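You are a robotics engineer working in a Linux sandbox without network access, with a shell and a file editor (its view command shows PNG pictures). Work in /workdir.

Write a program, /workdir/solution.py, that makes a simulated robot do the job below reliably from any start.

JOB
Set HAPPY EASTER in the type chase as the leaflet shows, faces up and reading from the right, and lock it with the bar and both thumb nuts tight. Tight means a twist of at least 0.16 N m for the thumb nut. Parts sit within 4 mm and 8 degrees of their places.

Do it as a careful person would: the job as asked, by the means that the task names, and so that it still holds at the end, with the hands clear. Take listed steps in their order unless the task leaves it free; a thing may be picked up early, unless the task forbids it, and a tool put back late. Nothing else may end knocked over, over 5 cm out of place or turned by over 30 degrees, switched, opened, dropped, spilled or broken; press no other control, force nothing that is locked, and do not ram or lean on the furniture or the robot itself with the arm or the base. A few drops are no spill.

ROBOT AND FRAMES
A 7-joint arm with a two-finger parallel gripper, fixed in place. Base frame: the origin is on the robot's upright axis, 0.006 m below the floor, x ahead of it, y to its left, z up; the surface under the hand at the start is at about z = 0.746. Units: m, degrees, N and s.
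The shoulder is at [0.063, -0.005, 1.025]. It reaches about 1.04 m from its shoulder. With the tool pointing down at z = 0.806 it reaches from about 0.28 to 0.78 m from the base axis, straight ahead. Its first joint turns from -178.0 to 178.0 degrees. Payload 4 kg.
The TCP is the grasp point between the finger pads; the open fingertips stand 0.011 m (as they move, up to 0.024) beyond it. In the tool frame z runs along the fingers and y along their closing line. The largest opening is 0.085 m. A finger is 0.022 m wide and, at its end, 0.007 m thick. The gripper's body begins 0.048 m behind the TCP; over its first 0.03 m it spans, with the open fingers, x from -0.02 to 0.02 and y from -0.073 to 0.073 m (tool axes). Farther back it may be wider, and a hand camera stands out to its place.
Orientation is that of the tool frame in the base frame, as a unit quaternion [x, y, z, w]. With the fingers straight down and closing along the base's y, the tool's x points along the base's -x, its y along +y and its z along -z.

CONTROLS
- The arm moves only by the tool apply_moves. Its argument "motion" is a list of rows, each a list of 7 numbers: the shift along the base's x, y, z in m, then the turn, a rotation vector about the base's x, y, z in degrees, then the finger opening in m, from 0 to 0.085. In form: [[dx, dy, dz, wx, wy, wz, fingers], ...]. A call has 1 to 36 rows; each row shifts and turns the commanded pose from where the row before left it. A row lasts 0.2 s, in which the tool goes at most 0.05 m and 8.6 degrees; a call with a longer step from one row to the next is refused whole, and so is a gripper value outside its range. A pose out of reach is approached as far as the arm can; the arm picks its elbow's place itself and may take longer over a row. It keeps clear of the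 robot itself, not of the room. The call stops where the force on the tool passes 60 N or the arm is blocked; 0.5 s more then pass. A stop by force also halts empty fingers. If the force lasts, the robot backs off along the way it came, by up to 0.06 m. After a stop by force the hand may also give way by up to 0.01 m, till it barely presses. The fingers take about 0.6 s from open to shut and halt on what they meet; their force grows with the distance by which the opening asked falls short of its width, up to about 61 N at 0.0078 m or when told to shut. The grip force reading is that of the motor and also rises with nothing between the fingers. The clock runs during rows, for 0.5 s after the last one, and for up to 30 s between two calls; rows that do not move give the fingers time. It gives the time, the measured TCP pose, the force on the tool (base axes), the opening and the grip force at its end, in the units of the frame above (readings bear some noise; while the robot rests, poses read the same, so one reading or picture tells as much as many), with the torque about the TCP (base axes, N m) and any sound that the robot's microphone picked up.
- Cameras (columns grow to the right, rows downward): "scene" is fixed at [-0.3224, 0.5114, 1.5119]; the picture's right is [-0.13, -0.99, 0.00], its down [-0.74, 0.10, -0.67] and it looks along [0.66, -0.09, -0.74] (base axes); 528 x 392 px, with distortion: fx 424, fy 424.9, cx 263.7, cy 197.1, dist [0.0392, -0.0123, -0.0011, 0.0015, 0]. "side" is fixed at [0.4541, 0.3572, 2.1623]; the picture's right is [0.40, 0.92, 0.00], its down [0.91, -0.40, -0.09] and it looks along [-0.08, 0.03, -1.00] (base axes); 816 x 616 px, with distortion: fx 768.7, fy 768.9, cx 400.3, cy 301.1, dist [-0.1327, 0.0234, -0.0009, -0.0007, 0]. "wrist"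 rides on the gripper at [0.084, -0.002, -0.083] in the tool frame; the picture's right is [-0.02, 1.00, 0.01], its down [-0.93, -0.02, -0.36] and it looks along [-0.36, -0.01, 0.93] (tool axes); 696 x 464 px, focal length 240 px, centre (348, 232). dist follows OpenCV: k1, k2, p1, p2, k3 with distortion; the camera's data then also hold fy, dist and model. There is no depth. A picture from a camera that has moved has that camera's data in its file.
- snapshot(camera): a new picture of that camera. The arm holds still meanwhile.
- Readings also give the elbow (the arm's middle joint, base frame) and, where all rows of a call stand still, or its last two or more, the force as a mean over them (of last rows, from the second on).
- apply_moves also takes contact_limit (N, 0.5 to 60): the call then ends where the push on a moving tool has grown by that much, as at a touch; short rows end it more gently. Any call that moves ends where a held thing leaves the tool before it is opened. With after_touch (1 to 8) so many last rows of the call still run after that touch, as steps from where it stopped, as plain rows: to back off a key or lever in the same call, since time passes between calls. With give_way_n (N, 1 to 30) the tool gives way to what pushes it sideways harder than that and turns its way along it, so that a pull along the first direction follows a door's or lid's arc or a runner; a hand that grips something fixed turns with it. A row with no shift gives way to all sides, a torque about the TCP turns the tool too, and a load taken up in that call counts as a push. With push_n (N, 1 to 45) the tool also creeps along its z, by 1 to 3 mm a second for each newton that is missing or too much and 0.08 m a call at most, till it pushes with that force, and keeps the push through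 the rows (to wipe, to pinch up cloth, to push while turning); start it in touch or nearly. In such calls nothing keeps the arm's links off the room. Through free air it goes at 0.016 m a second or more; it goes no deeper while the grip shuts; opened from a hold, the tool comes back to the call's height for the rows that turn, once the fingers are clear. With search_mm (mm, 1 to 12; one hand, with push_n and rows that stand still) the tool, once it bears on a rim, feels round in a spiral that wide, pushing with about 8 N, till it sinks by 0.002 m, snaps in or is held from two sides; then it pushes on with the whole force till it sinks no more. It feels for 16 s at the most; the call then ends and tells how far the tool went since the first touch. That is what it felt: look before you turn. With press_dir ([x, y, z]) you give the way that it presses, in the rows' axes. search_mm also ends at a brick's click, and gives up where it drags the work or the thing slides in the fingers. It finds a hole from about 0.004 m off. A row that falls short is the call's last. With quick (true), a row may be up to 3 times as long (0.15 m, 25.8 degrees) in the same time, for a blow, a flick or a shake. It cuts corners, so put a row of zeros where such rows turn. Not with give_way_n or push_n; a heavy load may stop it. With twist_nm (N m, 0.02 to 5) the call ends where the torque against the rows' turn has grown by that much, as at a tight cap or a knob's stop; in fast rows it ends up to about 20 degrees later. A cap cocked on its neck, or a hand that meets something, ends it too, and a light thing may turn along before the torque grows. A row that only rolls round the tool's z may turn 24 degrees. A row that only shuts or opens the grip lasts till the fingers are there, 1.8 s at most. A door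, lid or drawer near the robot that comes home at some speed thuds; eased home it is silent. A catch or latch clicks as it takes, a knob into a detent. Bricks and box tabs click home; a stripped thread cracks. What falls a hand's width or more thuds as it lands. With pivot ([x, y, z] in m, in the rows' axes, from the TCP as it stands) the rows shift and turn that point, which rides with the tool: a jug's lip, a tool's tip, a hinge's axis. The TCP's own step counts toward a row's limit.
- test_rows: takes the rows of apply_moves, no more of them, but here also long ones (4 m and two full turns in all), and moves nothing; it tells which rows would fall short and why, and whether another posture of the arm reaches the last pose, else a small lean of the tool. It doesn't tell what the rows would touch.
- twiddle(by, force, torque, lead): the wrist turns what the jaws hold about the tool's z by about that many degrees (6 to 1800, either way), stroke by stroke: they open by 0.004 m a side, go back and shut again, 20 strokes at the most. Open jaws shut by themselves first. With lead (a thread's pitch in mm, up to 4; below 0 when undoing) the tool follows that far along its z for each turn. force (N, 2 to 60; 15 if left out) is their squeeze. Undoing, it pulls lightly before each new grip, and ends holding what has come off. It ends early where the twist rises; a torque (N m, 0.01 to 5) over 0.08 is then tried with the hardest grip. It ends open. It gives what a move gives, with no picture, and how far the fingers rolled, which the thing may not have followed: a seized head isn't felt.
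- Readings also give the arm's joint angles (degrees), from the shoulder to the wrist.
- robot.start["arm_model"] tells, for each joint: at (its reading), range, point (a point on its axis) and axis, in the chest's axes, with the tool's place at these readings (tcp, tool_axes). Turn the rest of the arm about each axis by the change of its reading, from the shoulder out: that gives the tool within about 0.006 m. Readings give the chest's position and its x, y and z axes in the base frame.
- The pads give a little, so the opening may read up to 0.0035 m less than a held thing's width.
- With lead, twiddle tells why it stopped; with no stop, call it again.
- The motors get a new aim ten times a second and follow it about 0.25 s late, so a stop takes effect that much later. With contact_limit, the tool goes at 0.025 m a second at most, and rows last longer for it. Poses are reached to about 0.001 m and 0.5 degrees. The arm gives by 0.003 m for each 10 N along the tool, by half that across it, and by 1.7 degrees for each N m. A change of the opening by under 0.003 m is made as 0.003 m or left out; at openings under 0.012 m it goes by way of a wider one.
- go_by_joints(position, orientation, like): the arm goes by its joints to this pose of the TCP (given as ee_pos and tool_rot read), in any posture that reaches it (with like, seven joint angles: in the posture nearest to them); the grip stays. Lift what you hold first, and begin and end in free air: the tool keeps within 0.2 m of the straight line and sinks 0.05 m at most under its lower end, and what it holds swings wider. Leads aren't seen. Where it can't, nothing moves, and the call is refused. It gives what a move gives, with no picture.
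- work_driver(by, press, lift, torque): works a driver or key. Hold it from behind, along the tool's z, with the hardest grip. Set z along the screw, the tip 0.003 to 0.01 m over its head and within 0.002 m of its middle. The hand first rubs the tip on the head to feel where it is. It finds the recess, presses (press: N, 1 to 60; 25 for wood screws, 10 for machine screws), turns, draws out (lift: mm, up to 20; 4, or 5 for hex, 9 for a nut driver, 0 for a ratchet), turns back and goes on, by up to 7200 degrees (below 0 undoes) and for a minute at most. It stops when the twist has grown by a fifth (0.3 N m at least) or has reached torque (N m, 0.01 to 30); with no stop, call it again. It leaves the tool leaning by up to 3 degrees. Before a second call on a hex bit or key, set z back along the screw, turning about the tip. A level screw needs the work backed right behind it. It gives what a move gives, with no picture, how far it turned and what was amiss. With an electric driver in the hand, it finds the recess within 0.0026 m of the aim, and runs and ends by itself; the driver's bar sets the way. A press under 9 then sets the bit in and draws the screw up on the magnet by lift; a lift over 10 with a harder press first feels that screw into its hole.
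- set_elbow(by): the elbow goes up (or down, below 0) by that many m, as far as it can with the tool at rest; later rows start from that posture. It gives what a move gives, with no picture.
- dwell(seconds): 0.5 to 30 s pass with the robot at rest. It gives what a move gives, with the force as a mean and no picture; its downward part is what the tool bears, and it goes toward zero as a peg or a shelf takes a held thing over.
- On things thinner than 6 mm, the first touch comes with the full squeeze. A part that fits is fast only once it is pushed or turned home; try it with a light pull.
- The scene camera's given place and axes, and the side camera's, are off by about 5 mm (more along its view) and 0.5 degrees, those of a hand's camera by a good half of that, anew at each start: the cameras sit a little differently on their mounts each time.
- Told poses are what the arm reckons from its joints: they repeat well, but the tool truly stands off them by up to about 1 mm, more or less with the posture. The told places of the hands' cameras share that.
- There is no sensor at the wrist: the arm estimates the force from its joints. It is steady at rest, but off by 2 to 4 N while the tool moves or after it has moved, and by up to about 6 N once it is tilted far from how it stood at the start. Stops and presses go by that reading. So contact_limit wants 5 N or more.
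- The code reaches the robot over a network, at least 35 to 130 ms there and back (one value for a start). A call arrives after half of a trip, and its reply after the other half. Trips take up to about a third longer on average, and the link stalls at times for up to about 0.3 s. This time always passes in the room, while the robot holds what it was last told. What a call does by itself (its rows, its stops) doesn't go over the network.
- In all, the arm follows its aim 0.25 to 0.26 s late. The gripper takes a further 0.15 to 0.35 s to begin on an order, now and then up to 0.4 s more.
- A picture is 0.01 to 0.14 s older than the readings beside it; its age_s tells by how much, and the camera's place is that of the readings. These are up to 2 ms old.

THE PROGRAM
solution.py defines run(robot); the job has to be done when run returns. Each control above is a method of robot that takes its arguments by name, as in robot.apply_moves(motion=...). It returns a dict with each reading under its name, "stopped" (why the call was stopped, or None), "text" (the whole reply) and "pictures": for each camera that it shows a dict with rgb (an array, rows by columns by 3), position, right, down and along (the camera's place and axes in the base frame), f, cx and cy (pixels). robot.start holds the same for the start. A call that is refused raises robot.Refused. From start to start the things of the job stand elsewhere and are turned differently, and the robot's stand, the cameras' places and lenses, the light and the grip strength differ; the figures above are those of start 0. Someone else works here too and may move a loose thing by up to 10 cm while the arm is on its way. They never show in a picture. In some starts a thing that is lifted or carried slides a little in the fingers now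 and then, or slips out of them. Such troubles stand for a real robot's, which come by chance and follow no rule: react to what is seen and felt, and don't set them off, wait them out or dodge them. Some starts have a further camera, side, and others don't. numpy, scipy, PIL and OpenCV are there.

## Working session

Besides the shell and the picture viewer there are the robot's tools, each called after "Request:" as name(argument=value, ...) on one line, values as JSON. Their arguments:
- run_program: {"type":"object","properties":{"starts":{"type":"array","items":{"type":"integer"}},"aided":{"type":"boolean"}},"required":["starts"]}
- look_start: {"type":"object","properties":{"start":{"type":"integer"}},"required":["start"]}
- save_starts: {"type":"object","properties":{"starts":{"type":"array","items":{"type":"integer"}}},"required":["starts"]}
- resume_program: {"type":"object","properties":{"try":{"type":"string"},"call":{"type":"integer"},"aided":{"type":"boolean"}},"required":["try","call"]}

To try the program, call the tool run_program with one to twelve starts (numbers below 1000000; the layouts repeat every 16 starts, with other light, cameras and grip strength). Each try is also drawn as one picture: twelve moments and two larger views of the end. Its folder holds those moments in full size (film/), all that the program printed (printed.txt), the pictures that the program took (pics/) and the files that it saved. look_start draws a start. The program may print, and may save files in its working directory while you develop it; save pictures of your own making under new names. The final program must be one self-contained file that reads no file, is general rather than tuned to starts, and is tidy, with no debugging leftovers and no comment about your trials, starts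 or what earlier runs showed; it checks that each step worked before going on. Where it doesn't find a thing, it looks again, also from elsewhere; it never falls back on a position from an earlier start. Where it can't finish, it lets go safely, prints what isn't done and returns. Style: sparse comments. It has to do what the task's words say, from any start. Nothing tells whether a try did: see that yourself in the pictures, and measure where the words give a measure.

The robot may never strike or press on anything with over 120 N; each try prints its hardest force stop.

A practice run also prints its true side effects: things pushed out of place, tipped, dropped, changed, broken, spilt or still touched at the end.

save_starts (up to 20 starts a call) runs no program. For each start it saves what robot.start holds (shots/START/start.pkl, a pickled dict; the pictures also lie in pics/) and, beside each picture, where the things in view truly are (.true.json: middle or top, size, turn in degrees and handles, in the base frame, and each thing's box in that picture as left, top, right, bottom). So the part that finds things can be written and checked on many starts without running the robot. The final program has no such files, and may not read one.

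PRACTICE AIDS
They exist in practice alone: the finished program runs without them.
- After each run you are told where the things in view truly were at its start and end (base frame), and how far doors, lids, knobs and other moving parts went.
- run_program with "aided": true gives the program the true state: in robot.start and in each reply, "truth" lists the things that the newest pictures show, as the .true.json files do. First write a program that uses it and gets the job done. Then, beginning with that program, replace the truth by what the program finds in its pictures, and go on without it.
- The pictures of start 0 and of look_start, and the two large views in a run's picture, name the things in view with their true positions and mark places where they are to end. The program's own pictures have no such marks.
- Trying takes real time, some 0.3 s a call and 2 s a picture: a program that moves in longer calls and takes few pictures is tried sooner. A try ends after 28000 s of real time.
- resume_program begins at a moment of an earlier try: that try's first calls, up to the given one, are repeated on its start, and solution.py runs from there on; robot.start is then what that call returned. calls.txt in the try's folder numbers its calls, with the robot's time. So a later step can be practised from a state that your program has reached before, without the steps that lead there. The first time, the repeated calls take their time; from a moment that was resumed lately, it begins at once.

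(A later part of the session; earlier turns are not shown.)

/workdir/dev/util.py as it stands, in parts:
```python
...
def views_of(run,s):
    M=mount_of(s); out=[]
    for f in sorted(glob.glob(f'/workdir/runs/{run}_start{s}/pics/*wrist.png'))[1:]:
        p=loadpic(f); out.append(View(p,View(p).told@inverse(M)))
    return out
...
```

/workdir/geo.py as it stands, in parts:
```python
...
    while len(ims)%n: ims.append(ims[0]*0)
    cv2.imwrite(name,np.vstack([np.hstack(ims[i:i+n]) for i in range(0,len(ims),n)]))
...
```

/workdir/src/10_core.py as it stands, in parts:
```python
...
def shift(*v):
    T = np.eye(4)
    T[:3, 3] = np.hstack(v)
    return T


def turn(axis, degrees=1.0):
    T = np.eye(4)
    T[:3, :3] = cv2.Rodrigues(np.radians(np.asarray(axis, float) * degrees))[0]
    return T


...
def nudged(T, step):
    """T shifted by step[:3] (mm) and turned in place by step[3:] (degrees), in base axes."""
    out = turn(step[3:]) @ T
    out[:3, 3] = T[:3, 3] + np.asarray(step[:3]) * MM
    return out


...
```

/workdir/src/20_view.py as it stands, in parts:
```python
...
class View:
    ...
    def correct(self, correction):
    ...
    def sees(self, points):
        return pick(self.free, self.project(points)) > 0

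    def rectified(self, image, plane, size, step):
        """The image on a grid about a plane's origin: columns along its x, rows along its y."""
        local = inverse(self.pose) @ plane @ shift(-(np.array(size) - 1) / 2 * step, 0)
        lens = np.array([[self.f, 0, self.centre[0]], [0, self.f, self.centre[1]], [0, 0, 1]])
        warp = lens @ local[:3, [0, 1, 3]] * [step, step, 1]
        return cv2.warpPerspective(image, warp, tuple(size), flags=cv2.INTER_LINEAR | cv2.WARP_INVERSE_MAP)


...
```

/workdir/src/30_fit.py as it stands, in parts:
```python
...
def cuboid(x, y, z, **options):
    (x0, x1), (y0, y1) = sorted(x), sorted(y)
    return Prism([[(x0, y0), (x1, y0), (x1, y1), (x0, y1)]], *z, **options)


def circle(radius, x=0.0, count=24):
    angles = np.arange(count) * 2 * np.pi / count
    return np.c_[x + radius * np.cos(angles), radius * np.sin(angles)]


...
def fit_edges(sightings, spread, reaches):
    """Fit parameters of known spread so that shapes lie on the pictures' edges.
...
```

```bash
cd /workdir && cat src/30_fit.py src/40_parts.py dev/util.py dev/faces.py dev/geofit.py
```

```text
# ---------------------------------------------------------------- fitting shapes to edges

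class Prism:
    """Closed outlines (mm, the inside on their left) drawn out between two heights."""

    def __init__(self, loops, low, high, dark=False, step=2.0):
        self.low, self.high, self.dark = low * MM, high * MM, dark
        rim, along, posts, before, after = [], [], [], [], []
        for loop in loops:
            loop = np.array(loop, float)
            sides = np.roll(loop, -1, 0) - loop
            for corner, side, last in zip(loop, sides, np.roll(sides, 1, 0)):
                count = int(np.linalg.norm(side) / step + 0.3)
                rim += [corner + side * (i + 0.75) / (count + 0.5) for i in range(count)]
                along += [unit(side)] * count
                for z in np.arange(low + 2, high - 1.9, step):
                    posts.append([*corner, z])
                    before.append(unit(last))
                    after.append(unit(side))
        self.rim, self.along = np.array(rim) * MM, np.array(along)
        self.posts = np.reshape(posts, (-1, 3)) * MM
        self.before, self.after = np.reshape(before, (-1, 2)), np.reshape(after, (-1, 2))
        self.origin = np.min(loops[0], axis=0) - 1
        self.plan = np.zeros(np.int32(np.ptp(loops[0], axis=0) * 5 + 10)[::-1], np.uint8)
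        cv2.fillPoly(self.plan, [np.int32(np.round((loop - self.origin) * 5)) for loop in loops], 1)

    def contains(self, points):
        inside = (points[..., 2] > self.low) & (points[..., 2] < self.high)
        inside[inside] = pick(self.plan, (points[inside][:, :2] / MM - self.origin) * 5) > 0
        return inside

    def edges(self, eye):
        """Points on the edges that face an eye, their directions, and which way the open air lies."""
        def outward(along):
            return np.c_[along[:, 1], -along[:, 0], np.zeros(len(along))]

        count = len(self.rim)
        flat, side, up = np.c_[self.along, np.zeros(count)], outward(self.along), np.tile(Z, (count, 1))
        points = np.vstack([np.c_[self.rim, [self.high] * count], np.c_[self.rim, [self.low] * count], self.posts])
        along = np.vstack([flat, flat, np.tile(Z, (len(self.posts), 1))])
        first, second = np.vstack([side, side, outward(self.before)]), np.vstack([up, -up, outward(self.after)])
        sight = unit(eye - points)
        a, b = np.sum(first * sight, 1), np.sum(second * sight, 1)
        keep = a * b < 0
        if not self.dark and self.high - self.low > 5 * MM:
            keep |= (np.minimum(a, b) > 0.15) & (np.sum(first * second, 1) < 0.5)
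        return points[keep], along[keep], unit(first + second)[keep]


def cuboid(x, y, z, **options):
    (x0, x1), (y0, y1) = sorted(x), sorted(y)
    return Prism([[(x0, y0), (x1, y0), (x1, y1), (x0, y1)]], *z, **options)


def circle(radius, x=0.0, count=24):
    angles = np.arange(count) * 2 * np.pi / count
    return np.c_[x + radius * np.cos(angles), radius * np.sin(angles)]


SIGHT_STEPS = np.array([0.3, 1, 2, 3, 4.5, 6, 8, 11, 14, 18, 23, 29, 36, 45]) * MM


def visible_edges(shape, eye):
    found = [prism.edges(eye) for prism in shape]
    points, along, air = (np.vstack(column) for column in zip(*found))
    dark = np.concatenate([[prism.dark] * len(edges[0]) for prism, edges in zip(shape, found)]) > 0
    lines = (points + air * 0.4 * MM)[:, None] + unit(eye - points)[:, None] * SIGHT_STEPS[:, None]
    lines[..., 2] += np.where(air[:, 2:] < 0, 0.3 * MM, 0)
    clear = ~np.any([prism.contains(lines).any(1) for prism in shape], 0)
    return points[clear], along[clear], air[clear], dark[clear]


def nearest_edges(image, pixels, normals, dark, reach):
    """Offset along each normal to the best edge within reach, and that edge's strength."""
    steps = np.arange(-reach - 1.5, reach + 1.6, 0.5)
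    sideways = normals[:, ::-1] * [1, -1]
    profile = 0
    for side in (-1.2, 0, 1.2):
        grid = (pixels + side * sideways)[:, None] + normals[:, None] * steps[:, None]
        profile += tones(cv2.remap(image, np.float32(grid), None, cv2.INTER_LINEAR, borderMode=cv2.BORDER_REPLICATE))
    slope = (profile[:, 3:] - profile[:, :-3]) / 4.5
    steps = (steps[3:] + steps[:-3]) / 2
    strength = np.linalg.norm(slope, axis=2) * np.where(dark[:, None] & (slope[..., 0] < 0), 0.05, 1)
    left, middle, right = strength[:, :-2], strength[:, 1:-1], strength[:, 2:]
    peak = (middle >= left) & (middle > right)
    best = np.argmax(peak * np.sqrt(middle) * np.exp(-(steps[1:-1] / reach) ** 2), 1)
    left, middle, right, peak = (a[np.arange(len(best)), best] for a in (left, middle, right, peak))
    fraction = np.clip((right - left) / np.maximum(4 * middle - 2 * left - 2 * right, 1e-6), -1, 1)
    return steps[best + 1] + 0.5 * fraction, middle * peak


def fit_edges(sightings, spread, reaches):
    """Fit parameters of known spread so that shapes lie on the pictures' edges.

    A sighting is (shape, view, mask, place); place(parameters, view) gives the shape's and the camera's pose.
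    Returns the parameters, the share of edge points that found an edge, and their number.
    """
    spread = np.array(spread, float)
    state, free = np.zeros(len(spread)), np.flatnonzero(spread)
    share, count = 0.0, 0
    for reach in reaches:
        rows, offsets, strengths = [], [], []
        for shape, view, mask, place in sightings:
            def pixels_of(points, state):
                pose, camera = place(state, view)
                return view.project(apply(pose, points), camera)

            pose, camera = place(state, view)
            points, along, air, dark = visible_edges(shape, apply(np.linalg.inv(pose), camera[:3, 3]))
            pixels = pixels_of(points, state)
            seen = pick(mask[4:-4, 4:-4], pixels - 4) > 0
            if seen.sum() < 6:
                continue
            points, along, air, dark, pixels = (a[seen] for a in (points, along, air, dark, pixels))
            normals = unit(pixels_of(points + along * MM, state) - pixels)[:, ::-1] * [1, -1]
            normals[np.sum(normals * (pixels_of(points + air * MM, state) - pixels), 1) < 0] *= -1
            offset, strength = nearest_edges(view.rgb, pixels, normals, dark, reach)
            moved = [pixels_of(points, state + 0.01 * step) - pixels for step in np.diag(spread)[free]]
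            rows.append(np.sum(np.array(moved) * normals, 2).T * 100)
            offsets.append(offset)
            strengths.append(strength)
        if not rows:
            return state, 0.0, 0
        rows, offsets, strengths = np.vstack(rows), np.concatenate(offsets), np.concatenate(strengths)
        step = np.zeros(len(free))
        for width in (reach, reach / 2, reach / 4, reach / 4):
            weight = strengths ** 2 / (strengths ** 2 + 16) / (1 + ((offsets - rows @ step) / width) ** 2) ** 2
            weighted = rows.T * weight / max(1, reach / 2) ** 2
            step = np.linalg.solve(weighted @ rows + np.eye(len(free)), weighted @ offsets - state[free] / spread[free])
        state[free] += step * spread[free]
        hit = (np.abs(offsets - rows @ step) < 0.8) & (strengths > 2.5)
        share, count = hit.mean(), hit.sum()
    return state, share, count


def edge_scores(shape, pose, offsets, view, mask=None):
    """How well the shape lies on edges, from -1 to 1, for each of many shifts of its pose."""
    points, along, _, _ = visible_edges(shape, apply(np.linalg.inv(pose), view.eye))
    points, ahead = apply(pose, points), apply(pose, points + along * MM)
    u, v = unit(view.project(ahead) - view.project(points)).T
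    pixels = view.project(points + offsets[:, None])
    match = np.sum(pick(view.grain, pixels) * np.c_[v * v - u * u, -2 * u * v], 2)
    return np.mean(match * pick(view.free if mask is None else mask, pixels), 1) / 127


def lattice(*axes):
    return np.stack(np.meshgrid(*axes, indexing="ij"), -1).reshape(-1, len(axes))


def around(reach, step):
    return np.arange(-reach, reach + step / 2, step)


def scaled(scale):
    return np.diag(np.r_[np.ones(3) * scale, 1])


# ---------------------------------------------------------------- the parts, in mm at scale 1

DEPTH, SHOULDER, TYPE_HIGH = 24.0, 20.3, 23.3
WIDTHS = {"daisy": 15.45, "egg": 18.0, "H": 20.25, "A": 20.25, "P": 18.0, "Y": 19.6, "E": 16.85, "S": 16.6,
          "T": 19.0, "R": 19.6, "B": 18.3, "N": 20.5}
BAR = (222.0, 24.0, 12.0)
STUD_X, STUD_TOP = 100.0, 23.0
WALL_X, WALL_Y, WALL_TOP = 65.1, 37.5, 9.1
NUT_RADIUS, NUT_NECK, NUT_TOP = 10.0, 8.0, 20.0
PLATE, BOARD = 4.0, 8.0

# The leaflet's rows, each from the right, with the side of the bar that it stands on.
ROWS = ((1, ("daisy", "H", "A", "P", "P", "Y", "daisy")), (-1, ("E", "A", "S", "T", "E", "R", "egg")))

# Outlines of the faces as x y pairs in tenths of a mm; a bar begins a hole.
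FACES = {
    "daisy": "37 -21 56 -19 65 -8 65 8 56 19 37 21 45 39 39 52 25 60 11 58 0 43 -11 58 -25 60 -39 52 -45 39 -37 21 "
             "-56 19 -65 8 -65 -8 -56 -19 -37 -22 -45 -39 -39 -52 -25 -60 -11 -58 0 -43 11 -58 25 -60 39 -52 45 -39 "
             "| 6 -10 -6 -10 -12 0 -6 10 6 10 12 0",
    "egg": "-16 95 -37 80 -57 48 -69 10 -71 -25 -63 -60 -42 -86 -15 -96 15 -96 42 -86 63 -60 71 -25 69 10 57 48 "
           "37 80 16 95 | -35 -29 -49 -25 -49 -11 -35 -7 -27 -18 | 4 -29 -10 -25 -10 -11 4 -7 12 -18 | 43 -29 "
           "29 -25 29 -11 43 -7 51 -18",
    "H": "-21 20 -21 52 -8 52 -8 94 -89 94 -89 52 -75 52 -75 -52 -89 -52 -89 -94 -8 -94 -8 -52 -21 -52 -21 -20 "
         "21 -20 21 -52 8 -52 8 -94 89 -94 89 -52 75 -52 75 52 89 52 89 94 8 94 8 52 21 52 21 20",
    "A": "-90 -93 2 -93 2 -52 -14 -52 -10 -32 30 -32 34 -52 18 -52 18 -93 90 -93 90 -51 76 -51 48 53 64 53 64 93 "
         "-36 93 -74 -51 -90 -51 | -2 -3 10 49 24 -3",
    "P": "-20 -93 76 -93 76 -52 62 -52 62 52 76 52 76 93 -14 93 -41 89 -62 75 -74 54 -76 31 -69 4 -51 -16 -23 -26 "
         "9 -26 9 -52 -20 -52 | 9 55 9 13 -12 14 -22 25 -22 43 -12 54",
    "Y": "-57 -92 54 -92 54 -50 25 -50 25 -12 70 54 86 54 86 92 -5 92 -5 54 4 54 -13 30 -30 54 -18 54 -18 92 -85 92 "
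         "-85 54 -71 54 -28 -12 -28 -50 -57 -50",
    "E": "-71 -93 71 -93 71 -51 57 -51 57 51 71 51 71 93 -70 93 -70 20 -39 20 -33 53 3 53 3 22 -23 22 -23 -19 3 -19 "
         "3 -53 -33 -53 -40 -14 -71 -14",
    "T": "-56 -93 56 -93 56 -52 27 -52 27 53 45 53 51 18 82 18 82 93 -82 93 -82 18 -51 18 -45 53 -27 53 -27 -52 "
         "-56 -52",
    "R": "-86 -94 -42 -94 -24 -84 -16 -66 -8 -32 0 -20 18 -18 18 -52 4 -52 4 -94 86 -94 86 -52 70 -52 70 52 86 52 "
         "86 94 -12 94 -44 88 -64 70 -70 46 -62 20 -40 2 -56 -12 -66 -50 -86 -52 | 18 54 18 18 -6 20 -16 30 -16 44 "
         "-6 54",
}


def face_loops(kind):
    return [np.array(loop.split(), float).reshape(-1, 2) / 10 for loop in FACES[kind].split("|")]
import os
os.environ['OMP_NUM_THREADS']=os.environ['OPENBLAS_NUM_THREADS']='1'
import sys,glob,os,time,json,pickle; sys.path.insert(0,'/workdir')
for _f in sorted(glob.glob('/workdir/src/*.py')): exec(compile(open(_f).read(),_f,'exec'))
import geo
from geo import grid,zoom,loadpic,truth,start
np.set_printoptions(precision=4,suppress=True,linewidth=170)
def mount_of(s):
    st=start(s); H=shift(st['ee_pos']); H[:3,:3]=Rotation.from_quat(st['tool_rot']).as_matrix()
    return inverse(H)@View(st['pictures']['wrist']).told
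def views_of(run,s):
    M=mount_of(s); out=[]
    for f in sorted(glob.glob(f'/workdir/runs/{run}_start{s}/pics/*wrist.png'))[1:]:
        p=loadpic(f); out.append(View(p,View(p).told@inverse(M)))
    return out
def true_pose(t):
    return shift(t['centre'][:2],t['foot_top_z'][0])@turn(Z,t['yaw'])
def draw(view,items,k=1,im=None):
    im=cv2.resize(view.rgb,None,fx=k,fy=k,interpolation=cv2.INTER_CUBIC) if im is None else im
    for shape,pose in items:
        P,_,_,dark=visible_edges(shape,apply(np.linalg.inv(pose),view.eye))
        for q,d in zip(view.project(apply(pose,P)),dark):
            if abs(q).max()<2000: cv2.circle(im,tuple(np.int32(((q+.5)*k-.5)*16)),12,(0,255,255) if d else (255,0,255),-1,cv2.LINE_AA,4)
    return im
from dev.util import *
raw={
'A':((656.5,445),[[(567,538),(658,538),(658,497),(643,497),(647,477),(686,477),(691,497),(674,497),(674,538),(746,538),(746,496),(732,496),(704,392),(721,392),(721,352),(620,352),(582,496),(567,496)],[(654,448),(667,396),(680,448)]]),
'Y':((1438,148.5),[[(1381,241),(1492,241),(1492,199),(1463,199),(1463,160),(1508,95),(1524,95),(1524,56),(1433,56),(1433,94),(1442,94),(1425,119),(1408,94),(1420,94),(1420,56),(1353,56),(1353,94),(1367,94),(1410,160),(1410,199),(1381,199)]]),
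'E':((1445,450),[[(1374,543),(1516,543),(1516,501),(1502,501),(1502,399),(1516,399),(1516,357),(1375,357),(1375,430),(1406,430),(1412,397),(1448,397),(1448,428),(1422,428),(1422,469),(1448,469),(1448,503),(1412,503),(1405,464),(1374,464)]]),
'T':((1175,451),[[(1119,544),(1231,544),(1231,503),(1202,503),(1202,398),(1220,398),(1226,433),(1257,433),(1257,358),(1093,358),(1093,433),(1124,433),(1130,398),(1148,398),(1148,503),(1119,503)]]),
'P':((909,159),[[(889,252),(985,252),(985,211),(971,211),(971,107),(985,107),(985,66),(895,66),(868,70),(847,84),(835,105),(833,128),(840,155),(858,175),(886,185),(918,185),(918,211),(889,211)],[(918,104),(918,146),(897,145),(887,134),(887,116),(897,105)]]),
'R':((137.5,753.5),[[(52,847),(95,847),(113,838),(122,820),(129,785),(138,773),(155,772),(155,806),(141,806),(141,847),(223,847),(223,805),(208,805),(208,701),(223,701),(223,660),(125,660),(94,666),(74,683),(68,707),(75,733),(97,752),(82,765),(72,803),(52,805)],[(155,699),(155,735),(131,734),(121,724),(121,709),(131,700)]]),
}
F={k:[(np.array(l)-c)*[1,-1] for l in L] for k,(c,L) in raw.items()}
q=np.array([(21,20),(21,52),(8,52),(8,94),(89,94),(89,52),(75,52)])
h=np.vstack([q,q[::-1]*[1,-1]]); F['H']=[np.vstack([h,-h])]
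F['daisy']=[np.array([(r*np.cos(np.radians(a+60*i)),r*np.sin(np.radians(a+60*i))) for i in range(6) for a,r in ((-30,43),(-19,59),(-7,65),(7,65),(19,59))]),circle(12,0,6)]
q=np.array([(16,95),(37,80),(57,48),(69,10),(71,-25),(63,-60),(42,-86),(15,-96)]); F['egg']=[np.vstack([q,q[::-1]*[-1,1]])]+[circle(12,x,5)+[0,-18] for x in (-39,0,39)]
if os.path.exists('dev/auto.pkl'): F.update(pickle.load(open('dev/auto.pkl','rb')))
import textwrap,re
out=''
for k in WIDTHS:
    if k not in F: continue
    L=[]
    for i,l in enumerate(F[k]):
        l=np.round(l).astype(int)
        if (cv2.contourArea(np.float32(l),True)>0)!=(i==0): l=l[::-1]
        L.append(' '.join(f'{x}_{y}' for x,y in l))
    lines=textwrap.wrap(' | '.join(L),106-len(k),break_on_hyphens=False)
    out+=f'    "{k}": "'+(' "\n'+' '*(8+len(k))+'"').join(lines).replace('_',' ')+'",\n'
s=open('src/40_parts.py').read()
s=re.sub(r'FACES = \{\n.*?\n\}',lambda m:'FACES = {\n'+out+'}',s,1,re.S)
open('src/40_parts.py','w').write(s)
from dev.util import *
import inspect
def geofit(make,knots,views,place,spread,reaches,rounds=4,free=None):
    """knots: 3 lists of coordinates (mm); fits them too"""
    src=open('/workdir/src/30_fit.py').read()
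    src=src[src.index('def fit_edges'):src.index('def scaled')].replace('apply(pose, points), camera','apply(pose, WARP(points,state)), camera')
    knots=[np.array(k,float) for k in knots]; n=len(spread); base=np.zeros(n)
    for r in range(rounds):
        def split(st): return np.split(st[n:],np.cumsum([len(k) for k in knots])[:-1])
        def WARP(P,st):
            Q=P.copy()
            for a,d in enumerate(split(st)):
                if len(d): Q[:,a]+=np.sign(P[:,a])*np.interp(abs(P[:,a])/MM,np.r_[0,knots[a]],np.r_[0,d])*MM
            return Q
        g=dict(globals(),WARP=WARP); exec(src,g)
        st,share,cnt=g['fit_edges']([(S,v,v.free,lambda s,v:place(s[:n]+base,v)) for S in [make(*knots)] for v in views],np.r_[spread,[1.5]*sum(map(len,knots))],reaches if r==0 else (3,2,2,1.5))
        base+=st[:n]; knots=[k+d for k,d in zip(knots,split(st))]
    print(np.round(base,2),[np.round(k,2) for k in knots],round(share,3),cnt)
    return base,knots
def make(x,y,z):
    S=[cuboid((-x[2],x[2]),(-y[3],y[3]),(0,z[0]),step=4)]
    for s in (1,-1):
        S.append(cuboid((-x[1],x[1]),(s*y[1],s*y[2]),z,dark=True,step=3))
        for t in (1,-1): S.append(cuboid((t*x[0],t*x[1]),(s*y[0],s*y[1]),z,dark=True,step=3))
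    return S
if __name__=='__main__':
    L=pickle.load(open('runs/005_start2/log.pkl','rb')); print(L[4][0]['text'][:600])
    T0=true_pose([t for t in truth(2) if 'chase' in t['name']][0])
    A=views_of('005',2); del A[4]
    V=[v for v in A[:9]+A[14:]+views_of('004',2) if v.sees(T0[:3,3][None])[0]]; print(len(V))
    def place(s,v): return nudged(T0,np.r_[s[:3],s[10:12],s[3]]), v.told@nudged(np.eye(4),s[4:10])@np.diag([1+s[12]/100,1+s[12]/100,1,1])
    for VV,sf in ((V,1),(V[::2],0),(V[1::2],0),(V,0)):
        b,k=geofit(make,[[65,77,116.5],[12.7,37.5,47,48],[4,13.5]],VV,place,[2,2,2,1,3,3,3,.3,.3,.3,.1,.1,sf],(14,10,8,6,4,3,2),3)
    pickle.dump((b,k),open('dev/cal2.pkl','wb'))
    for v in V: v.correct(nudged(np.eye(4),b[4:10]))
    T=place(b,V[0])[0]
    print(np.round([fit_edges([(make(*k),v,v.free,lambda s,v:(nudged(T,s),v.pose))],[2,2,2,0,0,1],(3,2,2,1.5))[0][[0,1,2,5]] for v in V],1).T)
```

```bash
cd /workdir && cat solution.py geo.py show_truth.py; python3 show_truth.py 2
```

```text
import numpy as np, pickle, time, cv2
from scipy.spatial.transform import Rotation as Rot

def hand(psi, tilt=0.):
    return Rot.from_euler('z', psi, degrees=True) * Rot.from_euler('x', 180, degrees=True) * Rot.from_euler('y', tilt, degrees=True)

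def run(robot):
    st = robot.start
    e = np.array(st['ee_pos'])
    az = np.degrees(np.arctan2(e[1], e[0] - 0.06))
    j7 = st['joint angles'][6]
    psi = 180 + 360 * round((az + j7 - 180) / 360)
    cur = [np.array([*e, psi, 0])]
    log=[]
    def go(*q,w=0.085):
        q = np.array(q, float); d = q - cur[0]
        n = int(max(np.linalg.norm(d[:3]) / 0.045, np.hypot(d[3], d[4]) / 8.3)) + 1
        P = [cur[0] + d * i / n for i in range(n + 1)]
        rows = [[*(b[:3] - a[:3]), *(hand(*b[3:]) * hand(*a[3:]).inv()).as_rotvec(degrees=True), w] for a, b in zip(P, P[1:])] + [[0] * 6 + [w]] * 3
        for i in range(0, len(rows), 36):
            r = robot.apply_moves(motion=rows[i:i + 36])
        if r['stopped']: print(r['stopped'])
        cur[0] = q
        r.pop('truth',0)
        return r
    def look(target, psi, tilt, h, back=0.0):
        eye=np.array(target)+[back*np.cos(np.radians(psi)),back*np.sin(np.radians(psi)),h]
        p=eye-hand(psi,tilt).apply([0.082,0,-0.085])
        r=go(*p,psi,tilt); robot.snapshot(camera='wrist'); log.append((r,cur[0]))
    T=st['truth']; c=T[0]['centre']
    for psi,tilt,h,b in ((-150,0,.14,.05),(-110,20,.17,.03),(-60,-15,.13,.1),(-45,0,.14,.04),(0,35,.2,-.05),(0,0,.25,.05),(45,0,.14,.04),(90,-15,.13,.1),(135,25,.17,.0),(135,0,.14,.07)):
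        look(c,psi,tilt,h,b)
    for w in (0.06,0.04,0.024,0.0,0.085):
        r=go(*cur[0],w=w);r=go(*cur[0],w=w);robot.snapshot(camera='wrist'); log.append((r,cur[0]))
    B=sorted([t['centre'] for t in T if 'block' in t['name']]+[[0.43,0.29,0.756],[0.5,0.235,0.756],[0.504,-0.317,0.751],[0.42,-0.35,0.756]],key=lambda c:-np.arctan2(c[1],c[0]))
    for b in B:
        look(b,20,0,.125,0.0)
        look(b,-5,0,.125,0.01)
        look(b,-5,0,.125,0.07)
    pickle.dump(log,open('log.pkl','wb'))
import numpy as np, cv2, pickle, json, glob
def K(p): return np.array([[p['f'],0,p['cx']],[0,p.get('fy',p['f']),p['cy']],[0,0,1.]])
def Rm(p): return np.array([p['right'],p['down'],p['along']],float)
def ray(p,uv):
    uv=np.array(uv,float).reshape(-1,1,2)
    n=cv2.undistortPoints(uv,K(p),np.array(p.get('dist',np.zeros(5)),float)).reshape(-1,2)
    return np.c_[n,np.ones(len(n))]@Rm(p)
def onz(p,uv,z):
    d=ray(p,uv); o=np.array(p['position'])
    return o+d*((z-o[2])/d[:,2])[:,None]
def proj(p,P):
    c=(np.array(P,float).reshape(-1,3)-p['position'])@Rm(p).T
    return cv2.projectPoints(c,np.zeros(3),np.zeros(3),K(p),np.array(p.get('dist',np.zeros(5)),float))[0].reshape(-1,2)
def tri(obs):
    A=np.zeros((3,3));b=np.zeros(3)
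    for p,uv in obs:
        d=ray(p,uv)[0];d/=np.linalg.norm(d);M=np.eye(3)-np.outer(d,d);A+=M;b+=M@p['position']
    return np.linalg.solve(A,b)
def start(s): return pickle.load(open(f'/workdir/shots/{s}/start.pkl','rb'))
def truth(s):
    seen={}
    for f in sorted(glob.glob(f'/workdir/shots/{s}/pics/*.true.json')):
        for t in json.load(open(f))['things']: seen[(t['name'],tuple(t['centre']))]=t
    return list(seen.values())
def ortho(p,o,ex,ey,w,h,res):
    u=(np.arange(int(w/res))-(int(w/res)-1)/2)*res; v=(np.arange(int(h/res))-(int(h/res)-1)/2)*res
    U,V=np.meshgrid(u,-v); P=np.array(o)+U[...,None]*np.array(ex)+V[...,None]*np.array(ey)
    q=proj(p,P.reshape(-1,3)).reshape(*U.shape,2).astype(np.float32)
    return cv2.remap(p['rgb'],q[...,0],q[...,1],cv2.INTER_CUBIC)
def grid(ims,n,name,rgb=True):
    ims=[np.ascontiguousarray(i) for i in ims]
    ims=[cv2.cvtColor(i,cv2.COLOR_GRAY2BGR) if i.ndim==2 else (i[:,:,::-1] if rgb else i) for i in ims]
    H=max(i.shape[0] for i in ims);W=max(i.shape[1] for i in ims)
    ims=[np.pad(i,((0,H-i.shape[0]),(0,W-i.shape[1]),(0,0))) for i in ims]
    while len(ims)%n: ims.append(ims[0]*0)
    cv2.imwrite(name,np.vstack([np.hstack(ims[i:i+n]) for i in range(0,len(ims),n)]))
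def zoom(p,x0,y0,x1,y1,k):
    im=p['rgb'] if isinstance(p,dict) else p
    return cv2.resize(im[y0:y1,x0:x1],None,fx=k,fy=k,interpolation=cv2.INTER_CUBIC)
def loadpic(f):
    p={k:(np.array(v) if isinstance(v,list) else v) for k,v in json.load(open(f[:-4]+'.json')).items()}
    p['rgb']=cv2.imread(f)[:,:,::-1].copy(); p['file']=f; return p
import json,glob,sys,pickle
for s in map(int,sys.argv[1:]):
    seen={}
    for f in sorted(glob.glob(f'shots/{s}/pics/*.true.json')):
        for t in json.load(open(f))['things']:
            seen[(t['name'],tuple(t['centre']))]=t
    st=pickle.load(open(f'shots/{s}/start.pkl','rb'))
    print('== start',s,st['ee_pos'],st['tool_rot'],list(st['pictures']))
    for k in sorted(seen):
        t=dict(seen[k]); t.pop('box',None)
        print('  ',*t.values())
== start 2 [0.5425, -0.0323, 1.0156] [0.002, 1.0, 0.0, 0.0] ['scene', 'wrist', 'side']
   daisy ornament block [0.325, -0.196, 0.749] [0.016, 0.024, 0.023] 112.0 0 [0.737, 0.76]
   daisy ornament block [0.593, 0.315, 0.756] [0.016, 0.024, 0.023] 142.0 0 [0.745, 0.768]
   egg ornament block [0.658, 0.223, 0.749] [0.018, 0.024, 0.023] 105.0 0 [0.737, 0.76]
   letter a block [0.328, 0.276, 0.749] [0.02, 0.024, 0.023] -66.0 0 [0.737, 0.76]
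   letter a block [0.517, 0.187, 0.756] [0.02, 0.024, 0.023] -117.0 0 [0.745, 0.768]
   letter e block [0.558, 0.316, 0.756] [0.017, 0.024, 0.023] -8.0 0 [0.745, 0.768]
   letter e block [0.585, 0.214, 0.756] [0.017, 0.024, 0.023] -75.0 0 [0.745, 0.768]
   letter h block [0.59, -0.217, 0.749] [0.02, 0.024, 0.023] 136.0 0 [0.737, 0.76]
   letter p block [0.274, -0.257, 0.749] [0.018, 0.024, 0.023] 95.0 0 [0.737, 0.76]
   letter p block [0.345, 0.375, 0.749] [0.018, 0.024, 0.023] 81.0 0 [0.737, 0.76]
   letter r block [0.592, -0.162, 0.749] [0.02, 0.024, 0.023] -53.0 0 [0.737, 0.76]
   letter s block [0.457, 0.186, 0.756] [0.017, 0.024, 0.023] -65.0 0 [0.745, 0.768]
   letter t block [0.278, -0.184, 0.749] [0.019, 0.024, 0.023] -118.0 0 [0.737, 0.76]
   letter y block [0.424, -0.291, 0.756] [0.02, 0.024, 0.023] -116.0 0 [0.745, 0.768]
   lock bar [0.504, -0.317, 0.751] [0.223, 0.024, 0.012] -75.0 0 [0.745, 0.757]
   type chase [0.498, 0.004, 0.751] [0.233, 0.096, 0.027] 133.0 0 [0.737, 0.764]
```

View /workdir/start0/pics/000_scene.png

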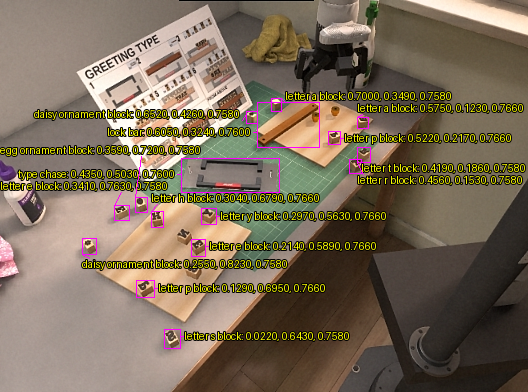

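```bash
cd /workdir && cat dev/glyphs.py && ls runs/005_start2 runs/005_start2/pics | head -30 && ls runs/004_start0/pics && python3 - <<'E'
from dev.util import *
V=views_of('004',5)
grid([v.rgb for v in V[:6]],2,'v/a.jpg')
print(json.load(open(glob.glob('shots/2/pics/*scene.true.json')[0]))['things'][0])
E
```

```text
from dev.util import *
from dev.geofit import geofit
V=views_of('005',2); del V[10:14]; del V[4]
b,k=pickle.load(open('dev/cal2.pkl','rb'))
for v in V: v.correct(nudged(np.eye(4),b[4:10]))
for t in truth(2):
    if 'block' not in t['name']: continue
    kind=t['name'].split()[1].upper() if 'letter' in t['name'] else t['name'].split()[0]
    if kind not in FACES: continue
    T=true_pose(t)@shift(0,0,.001)
    VV=[v for v in V if np.linalg.norm(v.eye[:2]-T[:2,3])<.14 and v.sees(T[None,:3,3])[0]]
    print(kind,len(VV),end=' ')
    geofit(lambda x,y,z:[cuboid((-x[1],x[1]),(-y[1],y[1]),(0,z[0])),Prism([l*[x[0]/(WIDTHS[kind]/2-1.2),y[0]/9.4] for l in face_loops(kind)],*z,dark=True,step=1.5)],[[WIDTHS[kind]/2-1.2,WIDTHS[kind]/2],[9.4,12],[20.3,23.3]],VV,lambda s,v:(nudged(T,np.r_[s[:3],0,0,s[3]]),v.pose),[2,2,2,2],(4,3,2,2),2)
ims=[]
for c in ((.48,.24,.769),(.42,.28,.769),(.402,-.353,.765),(.396,-.348,.765)):
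    v=min(V,key=lambda v:np.linalg.norm(v.eye[:2]-c[:2])); print(v.eye); ims.append(v.rectified(v.rgb,shift(c),(401,401),.00025)[::-1].copy())
grid(ims[:3],4,'v/a.jpg')
runs/005_start2:
calls.txt
film
film.png
log.pkl
pics
printed.txt
solution.py

runs/005_start2/pics:
000_scene.json
000_scene.png
000_side.json
000_side.png
000_wrist.json
000_wrist.png
002_wrist.json
002_wrist.png
004_wrist.json
004_wrist.png
007_wrist.json
007_wrist.png
009_wrist.json
009_wrist.png
011_wrist.json
011_wrist.png
014_wrist.json
014_wrist.png
016_wrist.json
016_wrist.png
000_scene.json
000_scene.png
000_side.json
000_side.png
000_wrist.json
000_wrist.png
004_wrist.json
004_wrist.png
006_wrist.json
006_wrist.png
008_wrist.json
008_wrist.png
011_wrist.json
011_wrist.png
013_wrist.json
013_wrist.png
015_wrist.json
015_wrist.png
018_wrist.json
018_wrist.png
020_wrist.json
020_wrist.png
022_wrist.json
022_wrist.png
025_wrist.json
025_wrist.png
{'name': 'type chase', 'centre': [0.498, 0.004, 0.751], 'size': [0.233, 0.096, 0.027], 'yaw': 133.0, 'tilt': 0, 'foot_top_z': [0.737, 0.764], 'box': [189, 120, 267, 205]}
```

View /workdir/v/a.jpg

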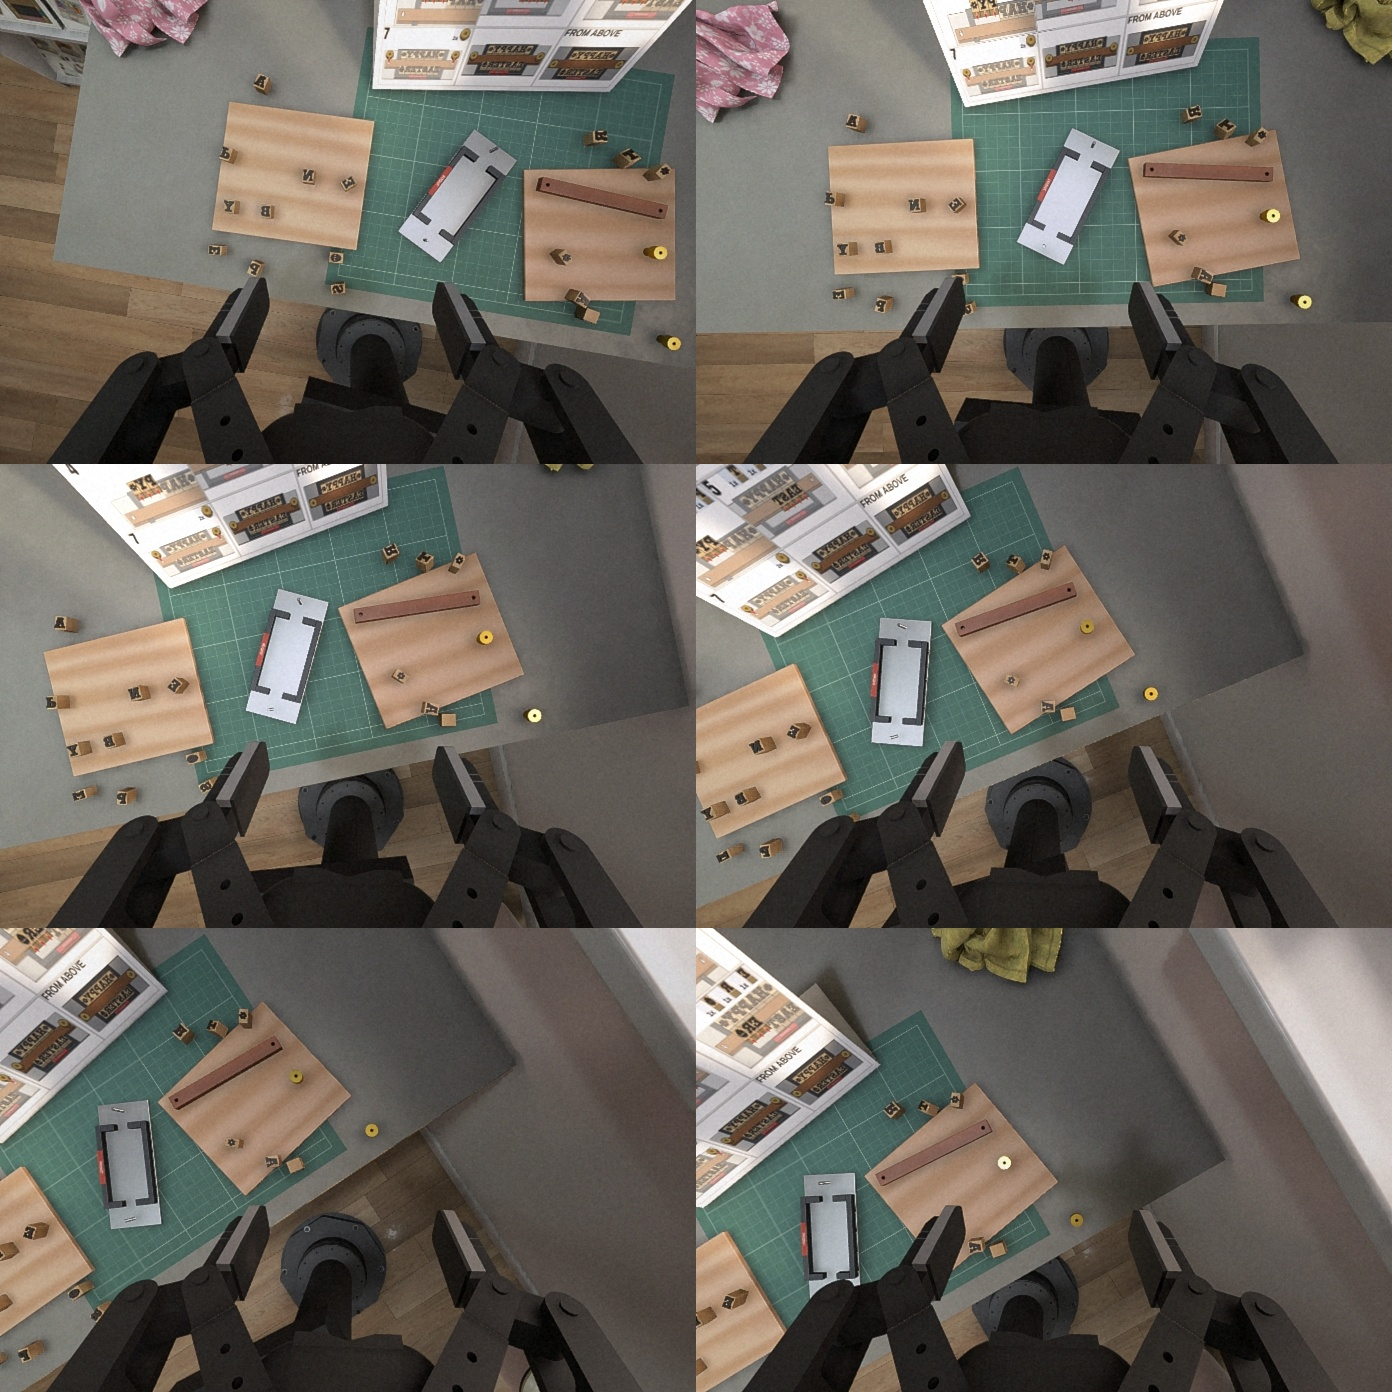

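```bash
cd /workdir && sed -i 's/DEPTH, SHOULDER, TYPE_HIGH = 24.0, 20.3, 23.3/DEPTH, SHOULDER, TYPE_HIGH = 24.0, 20.8, 23.3/' src/40_parts.py && python3 - <<'E'
from dev.util import *
V=views_of('005',2); del V[10:14]; del V[4]
b,k=pickle.load(open('dev/cal2.pkl','rb'))
for v in V: v.correct(nudged(np.eye(4),b[4:10]))
ims=[]
for c in ((.45,.28,.769),(.5,.2,.769),(.36,.33,.769)):
    v=min(V,key=lambda v:np.linalg.norm(v.eye[:2]-c[:2])); print(v.eye); ims.append(v.rectified(v.rgb,shift(.45,.28,.769),(601,601),.0005)[::-1].copy())
grid(ims,3,'v/a.jpg')
E
```

```text
[0.4522 0.2912 0.8731]
[0.4784 0.1876 0.8729]
[0.3667 0.3757 0.8664]
```

View /workdir/v/a.jpg

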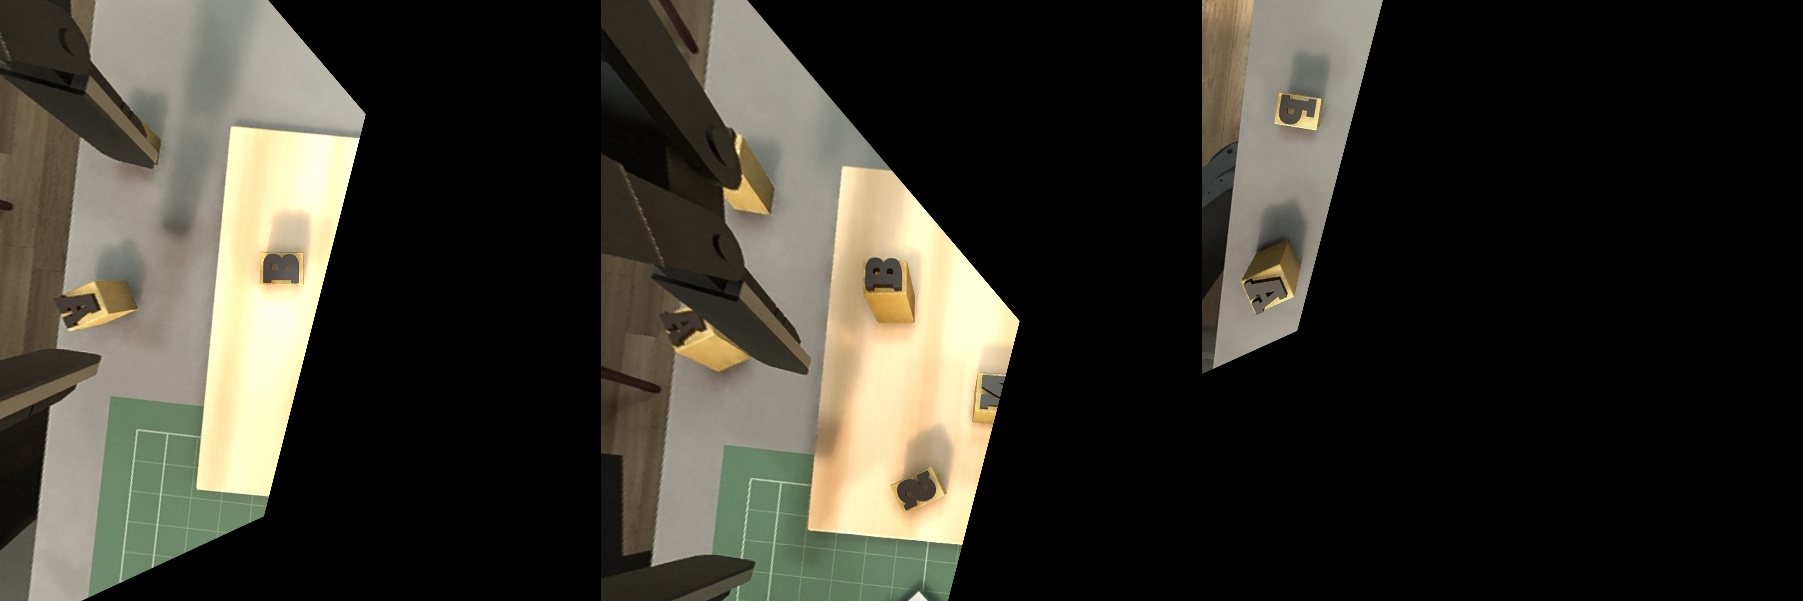

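```bash
cd /workdir && cat > dev/sbn.py <<'E'
from dev.util import *
V=views_of('005',2); del V[10:14]; del V[4]
b,k=pickle.load(open('dev/cal2.pkl','rb'))
for v in V: v.correct(nudged(np.eye(4),b[4:10]))
ims=[]
for kind,c,yaw in (('S',(.457,.186),-65),('B',(.441,.296),-90),('N',(.5,.234),-93)):
    T=shift(c,.7458)@turn(Z,yaw)
    VV=sorted([v for v in V if np.linalg.norm(v.eye[:2]-T[:2,3])<.14 and v.sees(T[None,:3,3])[0]],key=lambda v:np.linalg.norm(v.eye[:2]-T[:2,3]))
    w=WIDTHS[kind]
    S=[cuboid((-w/2,w/2),(-12,12),(0,SHOULDER))]
    pl=lambda s,v:(nudged(T,np.r_[s[:3],0,0,s[3]])@np.diag([1+s[4]/100,1,1,1]),v.pose)
    s,sh,n=fit_edges([(S,v,v.free,pl) for v in VV],[2,2,.3,4,2],(6,4,3,2,2,1.5)); print(kind,s,sh,len(VV))
    T=nudged(T,np.r_[s[:3],0,0,s[3]])
    R=[v.rectified(v.rgb,T@shift(0,0,.0234),(300,300),.0001)[::-1] for v in VV[:6]]
    ims+=R[:2]+[np.median(R,0).astype(np.uint8),np.max(R,0)]
ims=[cv2.resize(i,None,fx=1.5,fy=1.5) for i in ims]
for i in ims:
    for a in range(0,451,75):
        for bb in range(0,451,75): cv2.circle(i,(a,bb),2,(0,120,255),-1)
grid(ims,4,'v/a.jpg')
E
python3 -m dev.sbn
```

```text
S [ 0.1601 -0.9577 -0.6448  0.0166 -1.5889] 0.7430340557275542 9
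B [-1.3593 -0.1624 -0.7452 -0.6093 -4.9411] 0.6006389776357828 9
N [-0.4107  1.2195 -1.2897 -1.8845 -2.9975] 0.8557312252964426 14
```

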